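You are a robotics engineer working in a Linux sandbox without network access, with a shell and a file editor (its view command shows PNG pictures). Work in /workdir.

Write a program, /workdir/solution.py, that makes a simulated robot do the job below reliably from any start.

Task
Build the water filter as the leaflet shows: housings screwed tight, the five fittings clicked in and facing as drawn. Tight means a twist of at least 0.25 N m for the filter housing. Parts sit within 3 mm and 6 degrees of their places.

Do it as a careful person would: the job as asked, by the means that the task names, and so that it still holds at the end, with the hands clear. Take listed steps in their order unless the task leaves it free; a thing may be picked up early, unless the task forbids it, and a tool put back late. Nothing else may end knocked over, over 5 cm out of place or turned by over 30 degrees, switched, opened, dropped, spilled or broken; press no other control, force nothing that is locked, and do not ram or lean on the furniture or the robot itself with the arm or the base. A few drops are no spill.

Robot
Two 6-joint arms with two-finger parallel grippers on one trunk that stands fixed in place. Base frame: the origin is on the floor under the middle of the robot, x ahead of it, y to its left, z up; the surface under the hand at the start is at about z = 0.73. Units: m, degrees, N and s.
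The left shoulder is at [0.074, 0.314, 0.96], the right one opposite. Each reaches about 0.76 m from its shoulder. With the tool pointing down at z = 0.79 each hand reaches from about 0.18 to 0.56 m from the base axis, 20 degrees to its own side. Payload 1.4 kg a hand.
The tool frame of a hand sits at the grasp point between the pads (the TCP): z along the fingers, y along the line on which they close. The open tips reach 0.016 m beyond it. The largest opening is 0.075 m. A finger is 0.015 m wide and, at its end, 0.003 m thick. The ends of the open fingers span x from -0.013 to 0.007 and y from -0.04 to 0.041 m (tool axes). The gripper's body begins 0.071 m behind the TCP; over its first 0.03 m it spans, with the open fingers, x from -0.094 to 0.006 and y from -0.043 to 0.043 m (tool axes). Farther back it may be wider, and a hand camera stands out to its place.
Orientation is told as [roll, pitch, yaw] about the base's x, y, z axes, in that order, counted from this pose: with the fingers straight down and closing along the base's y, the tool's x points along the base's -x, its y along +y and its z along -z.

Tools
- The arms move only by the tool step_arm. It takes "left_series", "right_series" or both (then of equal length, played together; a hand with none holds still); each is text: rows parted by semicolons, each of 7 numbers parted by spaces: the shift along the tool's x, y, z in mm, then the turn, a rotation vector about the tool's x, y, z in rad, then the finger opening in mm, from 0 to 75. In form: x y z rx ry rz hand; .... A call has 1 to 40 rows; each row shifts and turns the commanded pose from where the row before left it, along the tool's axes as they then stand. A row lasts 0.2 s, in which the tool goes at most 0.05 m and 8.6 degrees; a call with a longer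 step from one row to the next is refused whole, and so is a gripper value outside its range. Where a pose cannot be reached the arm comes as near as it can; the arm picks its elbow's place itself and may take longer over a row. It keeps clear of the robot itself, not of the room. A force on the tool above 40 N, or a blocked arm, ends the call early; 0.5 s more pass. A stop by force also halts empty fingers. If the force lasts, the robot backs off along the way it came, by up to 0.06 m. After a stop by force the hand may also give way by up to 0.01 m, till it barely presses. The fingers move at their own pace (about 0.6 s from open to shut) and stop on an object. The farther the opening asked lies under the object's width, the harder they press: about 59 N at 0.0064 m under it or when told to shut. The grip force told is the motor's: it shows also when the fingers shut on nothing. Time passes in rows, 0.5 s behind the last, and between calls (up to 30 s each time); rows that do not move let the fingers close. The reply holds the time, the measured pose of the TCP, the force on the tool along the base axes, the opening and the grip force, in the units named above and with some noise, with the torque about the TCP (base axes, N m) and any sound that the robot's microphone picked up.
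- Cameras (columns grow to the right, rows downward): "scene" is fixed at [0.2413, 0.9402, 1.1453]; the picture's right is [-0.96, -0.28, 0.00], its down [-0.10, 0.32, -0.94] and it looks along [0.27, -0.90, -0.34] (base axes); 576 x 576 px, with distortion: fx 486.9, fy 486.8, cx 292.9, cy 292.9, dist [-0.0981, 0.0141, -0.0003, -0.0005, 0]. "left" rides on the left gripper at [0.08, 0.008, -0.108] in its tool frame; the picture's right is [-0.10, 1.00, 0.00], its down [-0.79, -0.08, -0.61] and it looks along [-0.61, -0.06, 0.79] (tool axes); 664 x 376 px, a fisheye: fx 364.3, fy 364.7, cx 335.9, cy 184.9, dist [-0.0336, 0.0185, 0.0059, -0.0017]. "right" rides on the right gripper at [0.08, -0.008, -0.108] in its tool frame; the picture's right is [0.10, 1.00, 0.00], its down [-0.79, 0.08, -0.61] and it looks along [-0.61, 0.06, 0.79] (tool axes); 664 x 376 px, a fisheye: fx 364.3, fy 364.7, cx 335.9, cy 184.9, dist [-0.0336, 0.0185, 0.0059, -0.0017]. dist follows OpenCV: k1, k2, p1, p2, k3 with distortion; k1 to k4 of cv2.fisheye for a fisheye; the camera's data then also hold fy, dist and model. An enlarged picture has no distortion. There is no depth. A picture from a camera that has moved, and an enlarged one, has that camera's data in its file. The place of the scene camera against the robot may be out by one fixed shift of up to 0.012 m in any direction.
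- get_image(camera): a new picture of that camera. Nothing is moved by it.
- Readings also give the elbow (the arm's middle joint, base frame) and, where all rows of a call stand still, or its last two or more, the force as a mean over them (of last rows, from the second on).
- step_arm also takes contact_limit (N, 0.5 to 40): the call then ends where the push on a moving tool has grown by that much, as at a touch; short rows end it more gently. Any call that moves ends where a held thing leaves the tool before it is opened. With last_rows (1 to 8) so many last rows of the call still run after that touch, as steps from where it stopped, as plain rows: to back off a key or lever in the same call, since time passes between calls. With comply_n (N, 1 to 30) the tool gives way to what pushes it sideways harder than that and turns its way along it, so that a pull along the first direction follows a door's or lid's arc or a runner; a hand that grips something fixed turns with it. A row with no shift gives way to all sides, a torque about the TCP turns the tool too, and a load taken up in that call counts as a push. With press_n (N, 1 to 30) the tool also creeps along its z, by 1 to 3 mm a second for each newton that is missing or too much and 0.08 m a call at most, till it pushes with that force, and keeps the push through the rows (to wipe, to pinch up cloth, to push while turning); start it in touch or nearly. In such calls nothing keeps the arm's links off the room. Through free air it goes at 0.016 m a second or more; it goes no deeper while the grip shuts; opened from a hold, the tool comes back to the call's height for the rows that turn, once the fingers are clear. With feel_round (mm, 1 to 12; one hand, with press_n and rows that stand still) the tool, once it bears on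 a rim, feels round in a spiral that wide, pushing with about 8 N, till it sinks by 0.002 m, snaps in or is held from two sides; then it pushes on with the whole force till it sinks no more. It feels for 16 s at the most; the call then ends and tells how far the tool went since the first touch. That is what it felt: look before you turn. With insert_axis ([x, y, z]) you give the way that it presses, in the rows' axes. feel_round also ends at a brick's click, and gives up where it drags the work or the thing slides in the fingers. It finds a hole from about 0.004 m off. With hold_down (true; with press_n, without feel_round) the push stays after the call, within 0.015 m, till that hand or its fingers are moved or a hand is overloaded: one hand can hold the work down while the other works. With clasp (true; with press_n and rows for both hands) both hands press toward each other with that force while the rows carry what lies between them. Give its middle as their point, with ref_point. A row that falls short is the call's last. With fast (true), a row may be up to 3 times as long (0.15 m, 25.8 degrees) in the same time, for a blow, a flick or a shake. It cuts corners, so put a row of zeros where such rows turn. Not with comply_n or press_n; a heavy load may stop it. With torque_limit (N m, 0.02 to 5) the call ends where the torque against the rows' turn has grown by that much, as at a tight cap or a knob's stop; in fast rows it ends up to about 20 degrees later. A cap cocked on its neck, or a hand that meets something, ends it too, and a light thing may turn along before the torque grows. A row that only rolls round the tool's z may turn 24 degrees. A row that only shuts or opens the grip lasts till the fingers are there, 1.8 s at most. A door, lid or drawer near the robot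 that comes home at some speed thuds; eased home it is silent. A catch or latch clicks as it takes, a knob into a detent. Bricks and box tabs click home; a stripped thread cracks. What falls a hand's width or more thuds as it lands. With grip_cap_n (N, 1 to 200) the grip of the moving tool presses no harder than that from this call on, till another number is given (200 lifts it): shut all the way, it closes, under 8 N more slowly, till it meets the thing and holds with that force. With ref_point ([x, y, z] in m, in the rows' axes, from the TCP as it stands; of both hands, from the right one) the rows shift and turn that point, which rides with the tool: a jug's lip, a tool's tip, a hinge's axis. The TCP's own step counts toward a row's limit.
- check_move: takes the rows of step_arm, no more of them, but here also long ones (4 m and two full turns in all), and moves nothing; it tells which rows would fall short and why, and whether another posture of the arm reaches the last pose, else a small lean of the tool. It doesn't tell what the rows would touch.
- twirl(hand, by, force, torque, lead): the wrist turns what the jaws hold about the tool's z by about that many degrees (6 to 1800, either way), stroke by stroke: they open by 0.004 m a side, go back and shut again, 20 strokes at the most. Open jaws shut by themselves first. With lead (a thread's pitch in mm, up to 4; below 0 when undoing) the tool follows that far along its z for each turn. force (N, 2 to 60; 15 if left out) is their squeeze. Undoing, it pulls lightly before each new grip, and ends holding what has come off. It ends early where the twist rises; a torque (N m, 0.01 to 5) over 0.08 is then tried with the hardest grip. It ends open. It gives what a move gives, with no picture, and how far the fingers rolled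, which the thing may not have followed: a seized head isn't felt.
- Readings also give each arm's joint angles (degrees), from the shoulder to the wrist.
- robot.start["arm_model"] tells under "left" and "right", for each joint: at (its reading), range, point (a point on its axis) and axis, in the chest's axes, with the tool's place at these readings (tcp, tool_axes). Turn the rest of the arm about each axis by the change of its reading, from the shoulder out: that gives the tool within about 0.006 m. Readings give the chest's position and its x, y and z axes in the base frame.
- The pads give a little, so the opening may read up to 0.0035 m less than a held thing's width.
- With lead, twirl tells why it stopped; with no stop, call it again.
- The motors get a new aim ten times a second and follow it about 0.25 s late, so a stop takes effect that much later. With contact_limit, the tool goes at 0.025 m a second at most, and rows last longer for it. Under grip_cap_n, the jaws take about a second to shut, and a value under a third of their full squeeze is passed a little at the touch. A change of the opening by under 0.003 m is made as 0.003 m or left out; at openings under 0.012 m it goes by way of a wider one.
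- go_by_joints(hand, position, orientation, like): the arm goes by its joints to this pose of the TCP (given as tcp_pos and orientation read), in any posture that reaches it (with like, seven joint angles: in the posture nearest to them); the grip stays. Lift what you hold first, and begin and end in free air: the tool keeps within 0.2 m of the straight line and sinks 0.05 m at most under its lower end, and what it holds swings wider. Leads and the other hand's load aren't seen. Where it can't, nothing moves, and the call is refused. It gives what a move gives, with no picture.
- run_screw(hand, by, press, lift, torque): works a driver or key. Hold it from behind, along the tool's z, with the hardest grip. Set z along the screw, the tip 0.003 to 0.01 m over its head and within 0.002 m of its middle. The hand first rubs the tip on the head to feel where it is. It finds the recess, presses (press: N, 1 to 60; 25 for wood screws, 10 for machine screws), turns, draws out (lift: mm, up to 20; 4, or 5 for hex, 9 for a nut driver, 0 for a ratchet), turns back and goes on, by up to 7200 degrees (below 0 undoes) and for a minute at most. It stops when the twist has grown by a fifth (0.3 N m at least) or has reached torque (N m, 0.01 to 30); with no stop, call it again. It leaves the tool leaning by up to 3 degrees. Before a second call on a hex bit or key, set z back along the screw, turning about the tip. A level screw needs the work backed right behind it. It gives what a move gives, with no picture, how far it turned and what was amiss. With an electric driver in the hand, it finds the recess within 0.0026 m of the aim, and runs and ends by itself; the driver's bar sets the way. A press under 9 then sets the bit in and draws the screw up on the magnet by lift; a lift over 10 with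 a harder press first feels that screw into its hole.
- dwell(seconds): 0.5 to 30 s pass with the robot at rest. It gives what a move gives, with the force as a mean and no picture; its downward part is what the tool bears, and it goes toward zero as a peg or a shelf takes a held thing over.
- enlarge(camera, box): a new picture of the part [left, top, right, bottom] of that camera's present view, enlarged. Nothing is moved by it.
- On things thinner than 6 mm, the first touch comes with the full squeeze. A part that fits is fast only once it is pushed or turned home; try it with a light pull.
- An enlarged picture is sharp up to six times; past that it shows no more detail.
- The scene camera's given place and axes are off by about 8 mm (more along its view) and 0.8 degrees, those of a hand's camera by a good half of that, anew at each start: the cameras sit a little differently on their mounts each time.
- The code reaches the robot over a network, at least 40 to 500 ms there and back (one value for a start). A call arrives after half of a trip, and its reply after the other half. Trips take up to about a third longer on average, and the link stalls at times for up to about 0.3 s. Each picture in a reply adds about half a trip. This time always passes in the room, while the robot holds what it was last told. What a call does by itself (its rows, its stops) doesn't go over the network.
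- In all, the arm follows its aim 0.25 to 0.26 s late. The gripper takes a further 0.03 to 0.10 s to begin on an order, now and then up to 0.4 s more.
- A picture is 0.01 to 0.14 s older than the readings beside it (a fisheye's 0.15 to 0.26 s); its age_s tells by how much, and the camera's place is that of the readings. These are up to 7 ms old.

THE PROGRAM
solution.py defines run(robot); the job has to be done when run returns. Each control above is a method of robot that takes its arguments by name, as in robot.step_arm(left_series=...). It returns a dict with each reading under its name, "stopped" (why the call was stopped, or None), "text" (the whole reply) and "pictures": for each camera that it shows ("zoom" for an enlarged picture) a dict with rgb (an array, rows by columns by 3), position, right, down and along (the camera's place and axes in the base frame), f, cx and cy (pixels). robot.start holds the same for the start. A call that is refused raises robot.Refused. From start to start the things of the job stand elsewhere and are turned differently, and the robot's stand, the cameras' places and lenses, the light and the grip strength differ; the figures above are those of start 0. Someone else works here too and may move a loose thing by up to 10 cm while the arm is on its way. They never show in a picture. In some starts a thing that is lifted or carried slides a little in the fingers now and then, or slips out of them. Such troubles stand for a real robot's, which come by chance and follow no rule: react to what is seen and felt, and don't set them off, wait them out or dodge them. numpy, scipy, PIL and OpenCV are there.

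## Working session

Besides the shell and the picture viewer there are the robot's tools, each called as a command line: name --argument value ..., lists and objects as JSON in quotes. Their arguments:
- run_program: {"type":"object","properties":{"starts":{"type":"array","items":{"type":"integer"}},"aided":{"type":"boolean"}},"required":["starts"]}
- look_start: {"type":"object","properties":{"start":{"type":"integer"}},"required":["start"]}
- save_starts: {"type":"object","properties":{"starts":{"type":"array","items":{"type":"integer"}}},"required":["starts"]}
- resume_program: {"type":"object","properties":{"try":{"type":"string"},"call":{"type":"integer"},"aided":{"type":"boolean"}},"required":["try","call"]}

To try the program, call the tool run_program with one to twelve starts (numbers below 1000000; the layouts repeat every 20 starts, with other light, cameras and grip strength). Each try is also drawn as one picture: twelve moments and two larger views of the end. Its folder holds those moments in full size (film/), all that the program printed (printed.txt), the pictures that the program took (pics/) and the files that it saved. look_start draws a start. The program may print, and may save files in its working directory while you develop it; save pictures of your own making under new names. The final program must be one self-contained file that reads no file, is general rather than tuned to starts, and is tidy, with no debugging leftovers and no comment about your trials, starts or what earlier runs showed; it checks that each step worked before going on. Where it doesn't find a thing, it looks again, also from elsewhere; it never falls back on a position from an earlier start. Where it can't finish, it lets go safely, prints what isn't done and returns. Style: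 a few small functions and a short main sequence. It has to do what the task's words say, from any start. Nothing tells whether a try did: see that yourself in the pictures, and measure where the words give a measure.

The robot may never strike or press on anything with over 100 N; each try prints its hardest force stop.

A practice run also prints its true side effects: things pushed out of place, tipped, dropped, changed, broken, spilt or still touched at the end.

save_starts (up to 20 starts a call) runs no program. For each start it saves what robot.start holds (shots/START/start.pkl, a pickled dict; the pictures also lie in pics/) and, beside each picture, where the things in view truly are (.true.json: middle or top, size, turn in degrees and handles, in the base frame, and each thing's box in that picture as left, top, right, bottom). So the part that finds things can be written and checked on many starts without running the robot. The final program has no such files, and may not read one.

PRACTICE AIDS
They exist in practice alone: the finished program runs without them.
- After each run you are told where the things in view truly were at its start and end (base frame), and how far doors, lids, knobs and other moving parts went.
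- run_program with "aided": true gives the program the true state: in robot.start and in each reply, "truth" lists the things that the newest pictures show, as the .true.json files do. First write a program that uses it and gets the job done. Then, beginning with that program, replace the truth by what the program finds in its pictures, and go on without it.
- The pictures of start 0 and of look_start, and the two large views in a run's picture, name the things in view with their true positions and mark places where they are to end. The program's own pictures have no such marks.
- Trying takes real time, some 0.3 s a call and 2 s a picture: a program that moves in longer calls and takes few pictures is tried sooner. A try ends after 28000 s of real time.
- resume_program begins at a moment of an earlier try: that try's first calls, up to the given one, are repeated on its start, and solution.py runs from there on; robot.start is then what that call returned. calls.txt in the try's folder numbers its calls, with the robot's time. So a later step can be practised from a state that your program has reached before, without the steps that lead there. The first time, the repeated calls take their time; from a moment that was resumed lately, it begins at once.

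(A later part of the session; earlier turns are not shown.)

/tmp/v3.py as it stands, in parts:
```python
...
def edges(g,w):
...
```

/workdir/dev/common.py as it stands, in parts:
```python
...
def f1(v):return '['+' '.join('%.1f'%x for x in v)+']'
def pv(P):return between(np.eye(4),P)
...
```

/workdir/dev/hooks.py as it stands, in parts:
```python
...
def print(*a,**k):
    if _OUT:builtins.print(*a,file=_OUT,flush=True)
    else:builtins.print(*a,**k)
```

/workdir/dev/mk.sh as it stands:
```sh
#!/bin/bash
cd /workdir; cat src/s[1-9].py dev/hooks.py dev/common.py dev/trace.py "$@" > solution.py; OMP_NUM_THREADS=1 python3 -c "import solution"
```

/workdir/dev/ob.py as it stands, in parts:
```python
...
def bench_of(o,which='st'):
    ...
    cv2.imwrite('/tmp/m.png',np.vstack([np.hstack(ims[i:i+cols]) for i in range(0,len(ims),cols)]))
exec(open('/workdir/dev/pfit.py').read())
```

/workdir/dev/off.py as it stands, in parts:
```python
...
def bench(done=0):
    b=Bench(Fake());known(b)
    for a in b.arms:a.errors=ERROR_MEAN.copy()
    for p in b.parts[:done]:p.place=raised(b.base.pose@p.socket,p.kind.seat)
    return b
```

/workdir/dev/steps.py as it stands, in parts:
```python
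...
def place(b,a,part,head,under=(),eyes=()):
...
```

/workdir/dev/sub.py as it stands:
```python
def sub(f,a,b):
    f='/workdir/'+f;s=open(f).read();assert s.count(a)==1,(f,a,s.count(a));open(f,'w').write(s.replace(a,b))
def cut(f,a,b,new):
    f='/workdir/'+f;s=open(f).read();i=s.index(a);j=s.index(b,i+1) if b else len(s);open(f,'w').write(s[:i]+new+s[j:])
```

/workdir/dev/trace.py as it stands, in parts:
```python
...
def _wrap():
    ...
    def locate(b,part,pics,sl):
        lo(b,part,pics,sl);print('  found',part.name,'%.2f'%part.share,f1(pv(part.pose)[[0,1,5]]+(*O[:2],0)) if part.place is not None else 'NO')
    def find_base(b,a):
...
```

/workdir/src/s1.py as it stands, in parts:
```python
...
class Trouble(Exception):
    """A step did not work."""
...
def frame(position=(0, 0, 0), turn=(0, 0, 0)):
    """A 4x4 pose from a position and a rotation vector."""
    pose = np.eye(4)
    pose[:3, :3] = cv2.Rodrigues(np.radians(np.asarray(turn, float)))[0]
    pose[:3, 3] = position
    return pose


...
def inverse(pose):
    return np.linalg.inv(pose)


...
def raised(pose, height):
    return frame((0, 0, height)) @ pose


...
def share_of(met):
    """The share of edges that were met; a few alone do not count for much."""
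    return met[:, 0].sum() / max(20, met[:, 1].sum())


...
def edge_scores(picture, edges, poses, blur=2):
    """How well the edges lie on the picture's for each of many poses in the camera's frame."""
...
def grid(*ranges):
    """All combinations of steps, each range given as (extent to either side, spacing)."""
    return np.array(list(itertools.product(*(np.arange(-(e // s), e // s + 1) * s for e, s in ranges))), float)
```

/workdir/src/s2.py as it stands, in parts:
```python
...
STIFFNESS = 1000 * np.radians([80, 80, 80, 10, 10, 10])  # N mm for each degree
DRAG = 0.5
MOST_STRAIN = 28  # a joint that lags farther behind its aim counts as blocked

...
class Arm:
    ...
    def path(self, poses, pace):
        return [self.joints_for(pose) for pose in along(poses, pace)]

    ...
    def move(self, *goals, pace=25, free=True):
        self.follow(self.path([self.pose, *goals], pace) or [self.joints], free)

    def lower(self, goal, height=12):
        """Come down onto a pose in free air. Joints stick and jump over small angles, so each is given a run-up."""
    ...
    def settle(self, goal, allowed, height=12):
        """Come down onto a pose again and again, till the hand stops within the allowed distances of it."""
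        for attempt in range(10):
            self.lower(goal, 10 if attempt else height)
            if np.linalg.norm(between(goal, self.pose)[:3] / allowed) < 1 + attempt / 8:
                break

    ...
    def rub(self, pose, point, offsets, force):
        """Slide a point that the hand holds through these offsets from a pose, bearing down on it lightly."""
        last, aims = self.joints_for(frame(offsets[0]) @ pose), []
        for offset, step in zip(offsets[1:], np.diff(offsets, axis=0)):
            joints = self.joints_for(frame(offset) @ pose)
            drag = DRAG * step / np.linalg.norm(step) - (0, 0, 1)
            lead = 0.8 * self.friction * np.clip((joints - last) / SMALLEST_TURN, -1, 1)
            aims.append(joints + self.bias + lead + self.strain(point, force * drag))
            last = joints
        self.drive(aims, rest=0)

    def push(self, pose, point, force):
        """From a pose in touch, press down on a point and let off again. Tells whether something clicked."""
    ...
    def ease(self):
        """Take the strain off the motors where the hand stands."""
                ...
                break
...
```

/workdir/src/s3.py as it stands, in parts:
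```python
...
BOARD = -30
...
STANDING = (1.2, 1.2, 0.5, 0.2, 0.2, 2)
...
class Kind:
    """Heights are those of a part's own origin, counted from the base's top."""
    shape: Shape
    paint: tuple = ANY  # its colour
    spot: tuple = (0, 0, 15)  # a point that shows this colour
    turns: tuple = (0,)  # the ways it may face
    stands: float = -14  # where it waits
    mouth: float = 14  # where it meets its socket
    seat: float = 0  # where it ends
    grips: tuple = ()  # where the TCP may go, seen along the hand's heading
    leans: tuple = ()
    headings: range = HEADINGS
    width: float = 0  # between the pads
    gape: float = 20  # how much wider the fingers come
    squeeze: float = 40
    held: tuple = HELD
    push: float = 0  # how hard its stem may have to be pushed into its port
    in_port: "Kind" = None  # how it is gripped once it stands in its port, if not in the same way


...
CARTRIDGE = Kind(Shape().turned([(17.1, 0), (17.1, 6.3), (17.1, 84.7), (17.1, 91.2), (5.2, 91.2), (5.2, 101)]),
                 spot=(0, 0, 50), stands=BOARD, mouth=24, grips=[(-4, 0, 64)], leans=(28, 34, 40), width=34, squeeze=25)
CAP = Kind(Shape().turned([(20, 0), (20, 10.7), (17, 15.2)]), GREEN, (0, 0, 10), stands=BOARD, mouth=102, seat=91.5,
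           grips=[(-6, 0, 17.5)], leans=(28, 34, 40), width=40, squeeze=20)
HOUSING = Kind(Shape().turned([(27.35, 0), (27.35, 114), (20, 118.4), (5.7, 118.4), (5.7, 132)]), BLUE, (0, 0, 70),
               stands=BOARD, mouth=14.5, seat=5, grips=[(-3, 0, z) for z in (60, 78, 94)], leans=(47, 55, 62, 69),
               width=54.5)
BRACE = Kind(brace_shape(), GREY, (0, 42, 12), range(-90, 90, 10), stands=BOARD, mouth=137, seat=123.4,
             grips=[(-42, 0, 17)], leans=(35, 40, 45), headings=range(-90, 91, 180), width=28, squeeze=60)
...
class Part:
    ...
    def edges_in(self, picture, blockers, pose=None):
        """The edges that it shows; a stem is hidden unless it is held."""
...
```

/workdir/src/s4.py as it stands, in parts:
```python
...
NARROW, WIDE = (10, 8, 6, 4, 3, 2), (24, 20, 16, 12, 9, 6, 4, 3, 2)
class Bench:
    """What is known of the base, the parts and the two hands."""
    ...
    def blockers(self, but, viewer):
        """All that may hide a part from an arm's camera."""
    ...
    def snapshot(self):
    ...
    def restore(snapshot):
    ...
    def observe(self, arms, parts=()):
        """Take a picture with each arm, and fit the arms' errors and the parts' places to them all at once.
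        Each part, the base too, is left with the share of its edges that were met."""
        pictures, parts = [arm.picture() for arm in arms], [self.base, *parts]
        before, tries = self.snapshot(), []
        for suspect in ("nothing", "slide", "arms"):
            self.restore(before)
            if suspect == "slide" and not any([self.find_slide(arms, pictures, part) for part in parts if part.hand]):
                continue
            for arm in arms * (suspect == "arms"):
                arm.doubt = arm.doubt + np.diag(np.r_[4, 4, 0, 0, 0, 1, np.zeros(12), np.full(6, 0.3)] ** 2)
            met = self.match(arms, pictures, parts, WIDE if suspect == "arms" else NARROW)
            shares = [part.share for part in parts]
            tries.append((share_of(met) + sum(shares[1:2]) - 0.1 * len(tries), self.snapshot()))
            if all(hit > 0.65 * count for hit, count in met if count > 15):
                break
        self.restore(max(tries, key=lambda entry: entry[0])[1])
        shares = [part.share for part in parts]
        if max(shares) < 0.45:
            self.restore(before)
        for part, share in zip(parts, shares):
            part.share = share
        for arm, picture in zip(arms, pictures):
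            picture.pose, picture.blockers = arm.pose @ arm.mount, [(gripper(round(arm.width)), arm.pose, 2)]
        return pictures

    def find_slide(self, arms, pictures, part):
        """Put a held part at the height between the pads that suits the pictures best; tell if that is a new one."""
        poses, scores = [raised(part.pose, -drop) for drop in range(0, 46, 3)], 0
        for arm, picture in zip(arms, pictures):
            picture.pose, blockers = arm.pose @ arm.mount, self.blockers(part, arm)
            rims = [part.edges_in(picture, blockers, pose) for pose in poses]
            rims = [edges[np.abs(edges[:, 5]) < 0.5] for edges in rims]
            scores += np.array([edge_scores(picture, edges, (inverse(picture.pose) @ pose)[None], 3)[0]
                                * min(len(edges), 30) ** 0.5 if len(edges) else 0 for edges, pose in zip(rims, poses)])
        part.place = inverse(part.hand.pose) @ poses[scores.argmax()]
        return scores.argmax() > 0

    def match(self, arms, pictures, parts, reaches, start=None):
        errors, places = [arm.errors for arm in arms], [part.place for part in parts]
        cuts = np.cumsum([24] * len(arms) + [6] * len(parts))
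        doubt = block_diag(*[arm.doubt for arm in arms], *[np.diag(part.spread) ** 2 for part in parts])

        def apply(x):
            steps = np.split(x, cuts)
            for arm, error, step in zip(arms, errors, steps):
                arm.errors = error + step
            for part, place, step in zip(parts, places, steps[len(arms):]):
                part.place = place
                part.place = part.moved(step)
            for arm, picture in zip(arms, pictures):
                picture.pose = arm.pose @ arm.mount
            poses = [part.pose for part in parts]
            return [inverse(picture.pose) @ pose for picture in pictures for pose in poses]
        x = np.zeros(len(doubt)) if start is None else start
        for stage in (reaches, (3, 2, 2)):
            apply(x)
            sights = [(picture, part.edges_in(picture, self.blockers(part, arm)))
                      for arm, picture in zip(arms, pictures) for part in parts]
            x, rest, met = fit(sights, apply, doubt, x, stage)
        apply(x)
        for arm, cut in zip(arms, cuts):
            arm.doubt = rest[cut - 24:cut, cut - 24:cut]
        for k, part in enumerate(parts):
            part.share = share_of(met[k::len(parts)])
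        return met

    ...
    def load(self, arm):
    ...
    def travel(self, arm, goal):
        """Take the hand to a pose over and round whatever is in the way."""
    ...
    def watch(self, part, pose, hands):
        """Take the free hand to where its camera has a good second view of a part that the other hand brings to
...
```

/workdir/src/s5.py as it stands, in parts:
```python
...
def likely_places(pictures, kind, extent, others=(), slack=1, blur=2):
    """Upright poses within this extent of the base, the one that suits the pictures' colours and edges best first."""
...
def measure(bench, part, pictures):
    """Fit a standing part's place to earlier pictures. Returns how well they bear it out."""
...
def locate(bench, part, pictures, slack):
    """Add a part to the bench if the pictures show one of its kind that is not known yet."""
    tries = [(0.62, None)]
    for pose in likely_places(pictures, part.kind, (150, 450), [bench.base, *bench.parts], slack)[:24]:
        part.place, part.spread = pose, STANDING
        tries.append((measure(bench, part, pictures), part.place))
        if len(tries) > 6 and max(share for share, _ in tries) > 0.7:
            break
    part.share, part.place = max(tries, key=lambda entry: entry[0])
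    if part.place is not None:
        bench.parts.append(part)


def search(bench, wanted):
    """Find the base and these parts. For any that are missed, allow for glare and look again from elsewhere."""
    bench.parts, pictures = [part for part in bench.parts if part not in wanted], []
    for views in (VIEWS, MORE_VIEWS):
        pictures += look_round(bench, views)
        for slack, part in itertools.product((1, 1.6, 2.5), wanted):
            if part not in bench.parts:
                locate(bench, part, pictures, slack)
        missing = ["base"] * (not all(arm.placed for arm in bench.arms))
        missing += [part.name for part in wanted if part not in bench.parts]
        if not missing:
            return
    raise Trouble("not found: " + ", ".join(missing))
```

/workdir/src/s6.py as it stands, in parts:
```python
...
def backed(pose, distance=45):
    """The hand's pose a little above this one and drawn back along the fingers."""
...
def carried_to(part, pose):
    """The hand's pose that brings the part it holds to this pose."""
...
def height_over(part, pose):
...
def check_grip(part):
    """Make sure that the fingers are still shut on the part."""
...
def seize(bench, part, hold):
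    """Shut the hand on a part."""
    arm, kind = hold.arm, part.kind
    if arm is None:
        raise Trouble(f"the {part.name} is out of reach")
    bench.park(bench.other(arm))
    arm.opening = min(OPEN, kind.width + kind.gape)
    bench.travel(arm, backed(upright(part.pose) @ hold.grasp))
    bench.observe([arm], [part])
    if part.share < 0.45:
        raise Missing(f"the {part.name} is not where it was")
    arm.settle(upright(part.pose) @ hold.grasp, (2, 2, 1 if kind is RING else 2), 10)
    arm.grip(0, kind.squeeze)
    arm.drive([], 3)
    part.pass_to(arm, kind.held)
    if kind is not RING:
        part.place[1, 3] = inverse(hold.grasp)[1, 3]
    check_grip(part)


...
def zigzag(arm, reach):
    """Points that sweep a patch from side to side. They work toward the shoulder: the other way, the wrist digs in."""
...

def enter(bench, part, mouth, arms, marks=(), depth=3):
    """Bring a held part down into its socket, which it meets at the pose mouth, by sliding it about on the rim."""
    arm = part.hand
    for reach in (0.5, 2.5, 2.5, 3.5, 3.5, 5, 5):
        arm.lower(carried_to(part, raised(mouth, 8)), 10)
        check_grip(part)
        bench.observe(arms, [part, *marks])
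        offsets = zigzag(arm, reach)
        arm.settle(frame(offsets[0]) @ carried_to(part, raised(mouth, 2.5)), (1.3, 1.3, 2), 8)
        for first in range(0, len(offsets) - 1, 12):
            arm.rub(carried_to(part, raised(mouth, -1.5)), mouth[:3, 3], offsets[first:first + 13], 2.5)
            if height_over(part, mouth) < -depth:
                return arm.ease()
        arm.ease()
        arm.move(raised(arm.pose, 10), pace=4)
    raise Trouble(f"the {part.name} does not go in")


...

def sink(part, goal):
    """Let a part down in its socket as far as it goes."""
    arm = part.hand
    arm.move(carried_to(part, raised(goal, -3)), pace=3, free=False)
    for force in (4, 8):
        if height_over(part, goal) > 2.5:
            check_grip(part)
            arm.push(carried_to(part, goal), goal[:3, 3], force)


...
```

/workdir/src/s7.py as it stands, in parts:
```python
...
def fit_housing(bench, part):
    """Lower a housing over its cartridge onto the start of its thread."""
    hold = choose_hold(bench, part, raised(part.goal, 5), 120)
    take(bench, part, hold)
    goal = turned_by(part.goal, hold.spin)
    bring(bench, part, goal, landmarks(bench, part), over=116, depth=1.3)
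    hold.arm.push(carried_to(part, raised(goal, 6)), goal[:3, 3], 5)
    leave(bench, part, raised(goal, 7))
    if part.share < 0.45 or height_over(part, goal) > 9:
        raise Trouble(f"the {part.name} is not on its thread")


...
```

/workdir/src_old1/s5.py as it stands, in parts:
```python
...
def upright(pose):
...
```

```bash
cd /workdir; export OMP_NUM_THREADS=1; cat > /tmp/p.py <<'E'
import sys;sys.path.insert(0,'/workdir/dev')
from sub import *
sub('src/s2.py','DRAG = 0.5\n','')
sub('src/s2.py','drag = DRAG * step','drag = 0.5 * step')
cut('src/s4.py','        before, tries = self.snapshot(), []','            if all(hit >','''        before, tries, expected = self.snapshot(), [], 20
        loose = [part for part in parts if part.hand or part.spread == STANDING]
        for suspect in ("nothing", "part", "arms"):
            self.restore(before)
            if suspect == "part" and not any([self.find_shift(arms, pictures, part) for part in loose]):
                continue
            for arm in arms * (suspect == "arms"):
                arm.doubt = arm.doubt + np.diag(np.r_[4, 4, 0, 0, 0, 1, np.zeros(12), np.full(6, 0.3)] ** 2)
            met = self.match(arms, pictures, parts, WIDE if suspect == "arms" else NARROW)
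            hits, count = met[1::len(parts)].sum(0)
            expected = max(expected, count)
            tries.append((share_of(met) + hits / expected - 0.1 * len(tries), self.snapshot()))
''')
cut('src/s4.py','    def find_slide(','    def match(','''    def find_shift(self, arms, pictures, part):
        """Put a part where it suits the pictures best, lower down if it is held or a little aside if it stands.
        Tells whether that is a new place."""
        shifts = np.outer(range(0, 46, 3), (0, 0, -1)) if part.hand else grid((8, 2), (8, 2), (0, 1))
        poses, scores = [frame(shift) @ part.pose for shift in shifts], 0
        for arm, picture in zip(arms, pictures):
            picture.pose, blockers = arm.pose @ arm.mount, self.blockers(part, arm)
            sets = [part.edges_in(picture, blockers, pose) for pose in poses]
            sets = [edges[np.abs(edges[:, 5]) < 0.5] if part.hand else edges for edges in sets]
            scores += np.array([edge_scores(picture, edges, (inverse(picture.pose) @ pose)[None], 3)[0]
                                * min(len(edges), 30) ** 0.5 if len(edges) else 0 for edges, pose in zip(sets, poses)])
        best = scores.argmax()
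        part.place = inverse(part.hand.pose) @ poses[best] if part.hand else poses[best]
        return shifts[best].any()

''')
cut('src/s5.py','    tries = [(0.62, None)]','def search(','''    tries = [(0.62, part.place)]
    guesses = likely_places(pictures, part.kind, (150, 450), [bench.base, *bench.parts], slack)[:24]
    for pose in guesses if part.place is None else [upright(part.place), *guesses]:
        part.place, part.spread = pose, STANDING
        tries.append((measure(bench, part, pictures), part.place))
        if len(tries) > 6 and max(share for share, _ in tries) > 0.7:
            break
    part.share, part.place = max(tries, key=lambda entry: entry[0])
    if part.share > tries[0][0]:
        bench.parts.append(part)


''')
sub('src/s3.py','''    seat: float = 0  # where it ends
''','''    seat: float = 0  # where it ends
    depth: float = 4  # how far it has to sink from the mouth to be surely in
''')
sub('src/s3.py','spot=(0, 0, 50), stands=BOARD, mouth=24, grips=[(-4, 0, 64)], leans=(28, 34, 40), width=34, squeeze=25)','spot=(0, 0, 50), stands=BOARD, mouth=24, depth=3,\n                 grips=[(-4, 0, 64)], leans=(28, 34, 40), width=34, squeeze=25)')
sub('src/s3.py','''stands=BOARD, mouth=102, seat=91.5,
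           grips=''','''stands=BOARD, mouth=102, seat=91.5,
           depth=3, grips=''')
sub('src/s3.py','''stands=BOARD, mouth=14.5, seat=5, grips=[(-3, 0, z) for z in (60, 78, 94)], leans=(47, 55, 62, 69),
               width=54.5)''','''stands=BOARD, mouth=14.5, seat=5, depth=1.3,
               grips=[(-3, 0, z) for z in (60, 78, 94)], leans=(47, 55, 62, 69), width=54.5)''')
sub('src/s3.py','mouth=137, seat=123.4,','mouth=137, seat=123.4, depth=3,')
cut('src/s6.py','def enter(','def sink(','''def enter(bench, part, mouth, arms, marks=()):
    """Bring a held part down into its socket, which it meets at the pose mouth, by sliding it about on the rim.
    A stem catches in its hole rather than drops, so it is tried with a light push every so often."""
    arm = part.hand
    for reach in (0.5, 2.5, 2.5, 3.5, 2.5, 3.5, 5, 3.5, 5):
        arm.lower(carried_to(part, raised(mouth, 8)), 10)
        check_grip(part)
        bench.observe(arms, [part, *marks])
        offsets = zigzag(arm, reach)
        arm.settle(frame(offsets[0]) @ carried_to(part, raised(mouth, 2.5)), (1.3, 1.3, 2), 8)
        for first in range(0, len(offsets) - 1, 12):
            arm.rub(carried_to(part, raised(mouth, -1.5)), mouth[:3, 3], offsets[first:first + 13], 2.5)
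            if part.kind.push:
                arm.push(raised(arm.pose, -5), mouth[:3, 3], 4)
            if height_over(part, mouth) < -part.kind.depth:
                return arm.ease()
        arm.ease()
        arm.move(raised(arm.pose, 10), pace=4)
    raise Trouble(f"the {part.name} does not go in")


def bring(bench, part, goal, marks=(), watched=True, over=22):
    """Carry a held part to a height over the mouth of its socket and start it into it."""
    arm, mouth = part.hand, raised(goal, part.kind.mouth - part.kind.seat)
    hands = [carried_to(part, raised(mouth, z)) for z in (8, over / 2, over)] + [carried_to(part, goal)]
    bench.travel(arm, carried_to(part, raised(mouth, over)))
    arms = [arm] + (bench.watch(part, raised(mouth, 8), hands + [backed(hands[-1])]) if watched else [])
    check_grip(part)
    bench.observe(arms, [part, *marks])
    if over > 40:
        arm.settle(carried_to(part, raised(mouth, over - 20)), (1.5, 1.5, 3), 16)
        arm.move(carried_to(part, raised(mouth, 26)), pace=5)
        bench.observe(arms, [part, *marks])
    enter(bench, part, mouth, arms, marks)


''')
sub('src/s6.py','''    if part.share < 0.45:
        raise Missing''','''    if part.share < 0.4:
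        raise Missing''')
sub('src/s7.py','over=116, depth=1.3)','over=116)')
sub('dev/trace.py',"if part.place is not None else 'NO'","if part in b.parts else 'NO'")
E
python3 /tmp/p.py && dev/mk.sh && cat > /tmp/a.py <<'E'
import sys,time;sys.path.insert(0,'/workdir/dev')
from ob import *
import glob
m=Bench.match
def match(b,arms,pics,parts,r,start=None):
    met=m(b,arms,pics,parts,r,start);print('   ',len(r),'%.2f'%share_of(met),[tuple(np.round(x).astype(int).tolist()) for x in met],S.f1(S.pv(parts[1].pose)));return met
Bench.match=match
for f,ns in (('044_start2',(337,348,547,578)),('044_start15',(595,)),('042_start18',(337,452))):
  for o in pickle.load(open('/workdir/runs/'+f+'/obs.pkl','rb')):
    if o['st']['n'] in ns:
        n=o['parts'][0];print(f,o['st']['n'],o['tag'],n);t=time.time()
        b,P,arms=bench_of(o);S._obs(b,arms,[P[k] for k in o['parts']]);print('  ->',P[n].share,S.f1(S.pv(P[n].pose)),time.time()-t)
E
python3 /tmp/a.py | cut -c1-150
```

```text
044_start2 337 seize elbow
    6 0.80 [(233, 261), (17, 51)] [-148.8 -386.8 -14.6 -0.0 0.0 -4.3]
    6 0.87 [(232, 260), (38, 50)] [-145.4 -382.2 -14.6 0.0 0.0 -1.4]
  -> 0.7561260334174597 [-145.4 -382.2 -14.6 0.0 0.0 -1.4] 1.0589385032653809
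044_start2 348 seize tap
    6 0.82 [(280, 308), (32, 70)] [-53.1 -227.4 -14.5 0.2 -0.1 2.3]
    6 0.82 [(280, 308), (24, 62)] [-62.0 -217.8 -14.5 0.2 -0.1 -1.4]
    9 0.84 [(281, 309), (39, 71)] [-50.0 -231.3 -14.7 0.3 0.1 3.4]
  -> 0.4504447186860252 [-53.1 -227.4 -14.5 0.2 -0.1 2.3] 1.5625028610229492
044_start2 547 enter tap
    6 0.86 [(312, 341), (34, 46), (505, 587), (33, 56)] [-45.5 -120.0 23.1 0.3 0.9 -1.8]
    6 0.87 [(303, 333), (22, 32), (498, 581), (17, 21)] [-43.1 -122.0 -24.4 -1.5 -1.0 -1.2]
  -> 0.6503507888540797 [-45.5 -120.0 23.1 0.3 0.9 -1.8] 1.6264393329620361
044_start2 578 put_back tap
    6 0.79 [(233, 269), (19, 49)] [-46.8 -125.4 26.0 -0.8 -0.1 -0.1]
    6 0.85 [(241, 274), (20, 34)] [-49.5 -127.7 1.9 -2.0 1.6 -0.8]
    9 0.83 [(241, 270), (23, 49)] [-44.1 -125.6 24.0 -0.0 -0.9 -0.6]
  -> 0.3949917981978899 [-46.8 -125.4 26.0 -0.8 -0.1 -0.1] 0.9436495304107666
044_start15 595 seize tap
    6 0.84 [(285, 312), (36, 69)] [-52.0 -229.2 -14.2 0.0 0.1 1.7]
    6 0.87 [(287, 312), (36, 57)] [-60.4 -234.5 -14.4 0.1 -0.0 -2.0]
    9 0.84 [(286, 312), (36, 70)] [-48.4 -232.0 -13.4 0.2 0.1 2.7]
  -> 0.5276590984834473 [-52.0 -229.2 -14.2 0.0 0.1 1.7] 1.4588932991027832
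042_start18 337 seize tap
    6 0.87 [(144, 145), (35, 61)] [-45.6 -232.5 -15.5 0.5 -0.1 2.8]
    9 0.84 [(144, 145), (31, 63)] [-44.8 -232.7 -15.1 0.5 -0.1 2.5]
  -> 0.5650721482438864 [-45.6 -232.5 -15.5 0.5 -0.1 2.8] 1.3333191871643066
042_start18 452 seize tap
    6 0.69 [(98, 98), (15, 65)] [-38.3 -232.1 10.4 0.1 -0.2 0.6]
    6 0.75 [(98, 98), (25, 66)] [-35.5 -226.9 10.3 0.0 -0.2 6.7]
    9 0.47 [(59, 96), (14, 61)] [-39.0 -232.1 8.4 0.3 -0.2 -1.2]
  -> 0.37633985719879265 [-35.5 -226.9 10.3 0.0 -0.2 6.7] 1.500136375427246
```

```bash
cd /workdir; export OMP_NUM_THREADS=1; cat > /tmp/p.py <<'E'
import sys;sys.path.insert(0,'/workdir/dev')
from sub import *
sub('src/s4.py','''        loose = [part for part in parts if part.hand or part.spread == STANDING]
        for suspect in ("nothing", "part", "arms"):
            self.restore(before)
''','''        for suspect in ("nothing", "part", "arms"):
            loose = [part for part in parts if part.hand or part.spread == STANDING and part.share < 0.45]
            self.restore(before)
''')
E
python3 /tmp/p.py && dev/mk.sh && cat dev/fake.py | head -30; timeout 500 python3 dev/fake.py 0 2>&1 | tail -12 | cut -c1-200
```

```text
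"""kinematic dry run: no vision, no contact"""
import sys;sys.path.insert(0,'/workdir')
import solution as S
from solution import *
class Robot:
    class Refused(Exception):pass
    def __init__(s):
        s.start=pickle.load(open('/workdir/shots/0/start.pkl','rb'));s.n=0;s.t=0;s.r={k:v for k,v in s.start.items() if k!='pictures'};s.truth=None
    def reply(s):
        s.n+=1;s.t+=.8
        for a in s.b.arms:
            told=CHEST@a.command@DOWNWARD;load=s.b.load(a)
            s.r[a.name+'_tcp_pos']=told[:3,3]/1000;s.r[a.name+'_orientation']=Rotation.from_matrix(told[:3,:3]).as_euler('xyz',degrees=True)
            s.r[a.name+'_width']=(a.opening or s.w)/1000;s.r[a.name+'_moment']=[0,0,.6 if s.k>22 else .1]
        return dict(s.r,clock=s.t,heard='snap')
    def step_arm(s,**k):
        s.t+=.2*(1+[v for n,v in k.items() if 'series' in n][0].count(';'));s.k+=sys._getframe(4).f_code.co_name in('move','swing');return s.reply()
    def go_by_joints(s,**k):return s.reply()
def make():
    r=Robot();b=r.b=Bench(r);P=known(b);r.k=0;r.w=0
    for a in b.arms:a.errors=np.r_[-O,np.zeros(21)];a.friction=a.friction*0;a.placed=True
    S.FRICTION=S.FRICTION*0
    def observe(b,arms,parts=()):
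        r.t+=.5
        for p in[b.base,*parts]:p.share=1
    Bench.observe=observe
    def rub(a,P,pt,o,f):a.move(raised(P,-2))
    Arm.rub=rub;Arm.push=lambda a,P,pt,F:(a.move(P),'snap')[1]
    S.save=lambda *a:None;pr=S.print;S.print=lambda *a:None if a[0].startswith('    ') else pr(*a)
    return r,b,P
start_fitting HOLD elbow right z 22 lean 42 head 77 spin -17 mark -50.6
  eye [-189.3 217.3 67.9]
   ok t1524 cpu 2
click_in HOLD elbow left z 24 lean 35 head -0 spin 0 mark -1.1
   ok t1553 cpu 0
face    ok t1553 cpu 0
start_fitting HOLD tap right z 42 lean 55 head -20 spin 0 mark -9.6
  eye [-69.7 111.2 178.2]
   ok t1596 cpu 2
click_in    ok t1605 cpu 0
face_by_touch HOLD tap right z 106 lean 30 head 90 spin 0 mark -16.7
   ok t1633 cpu 1
```

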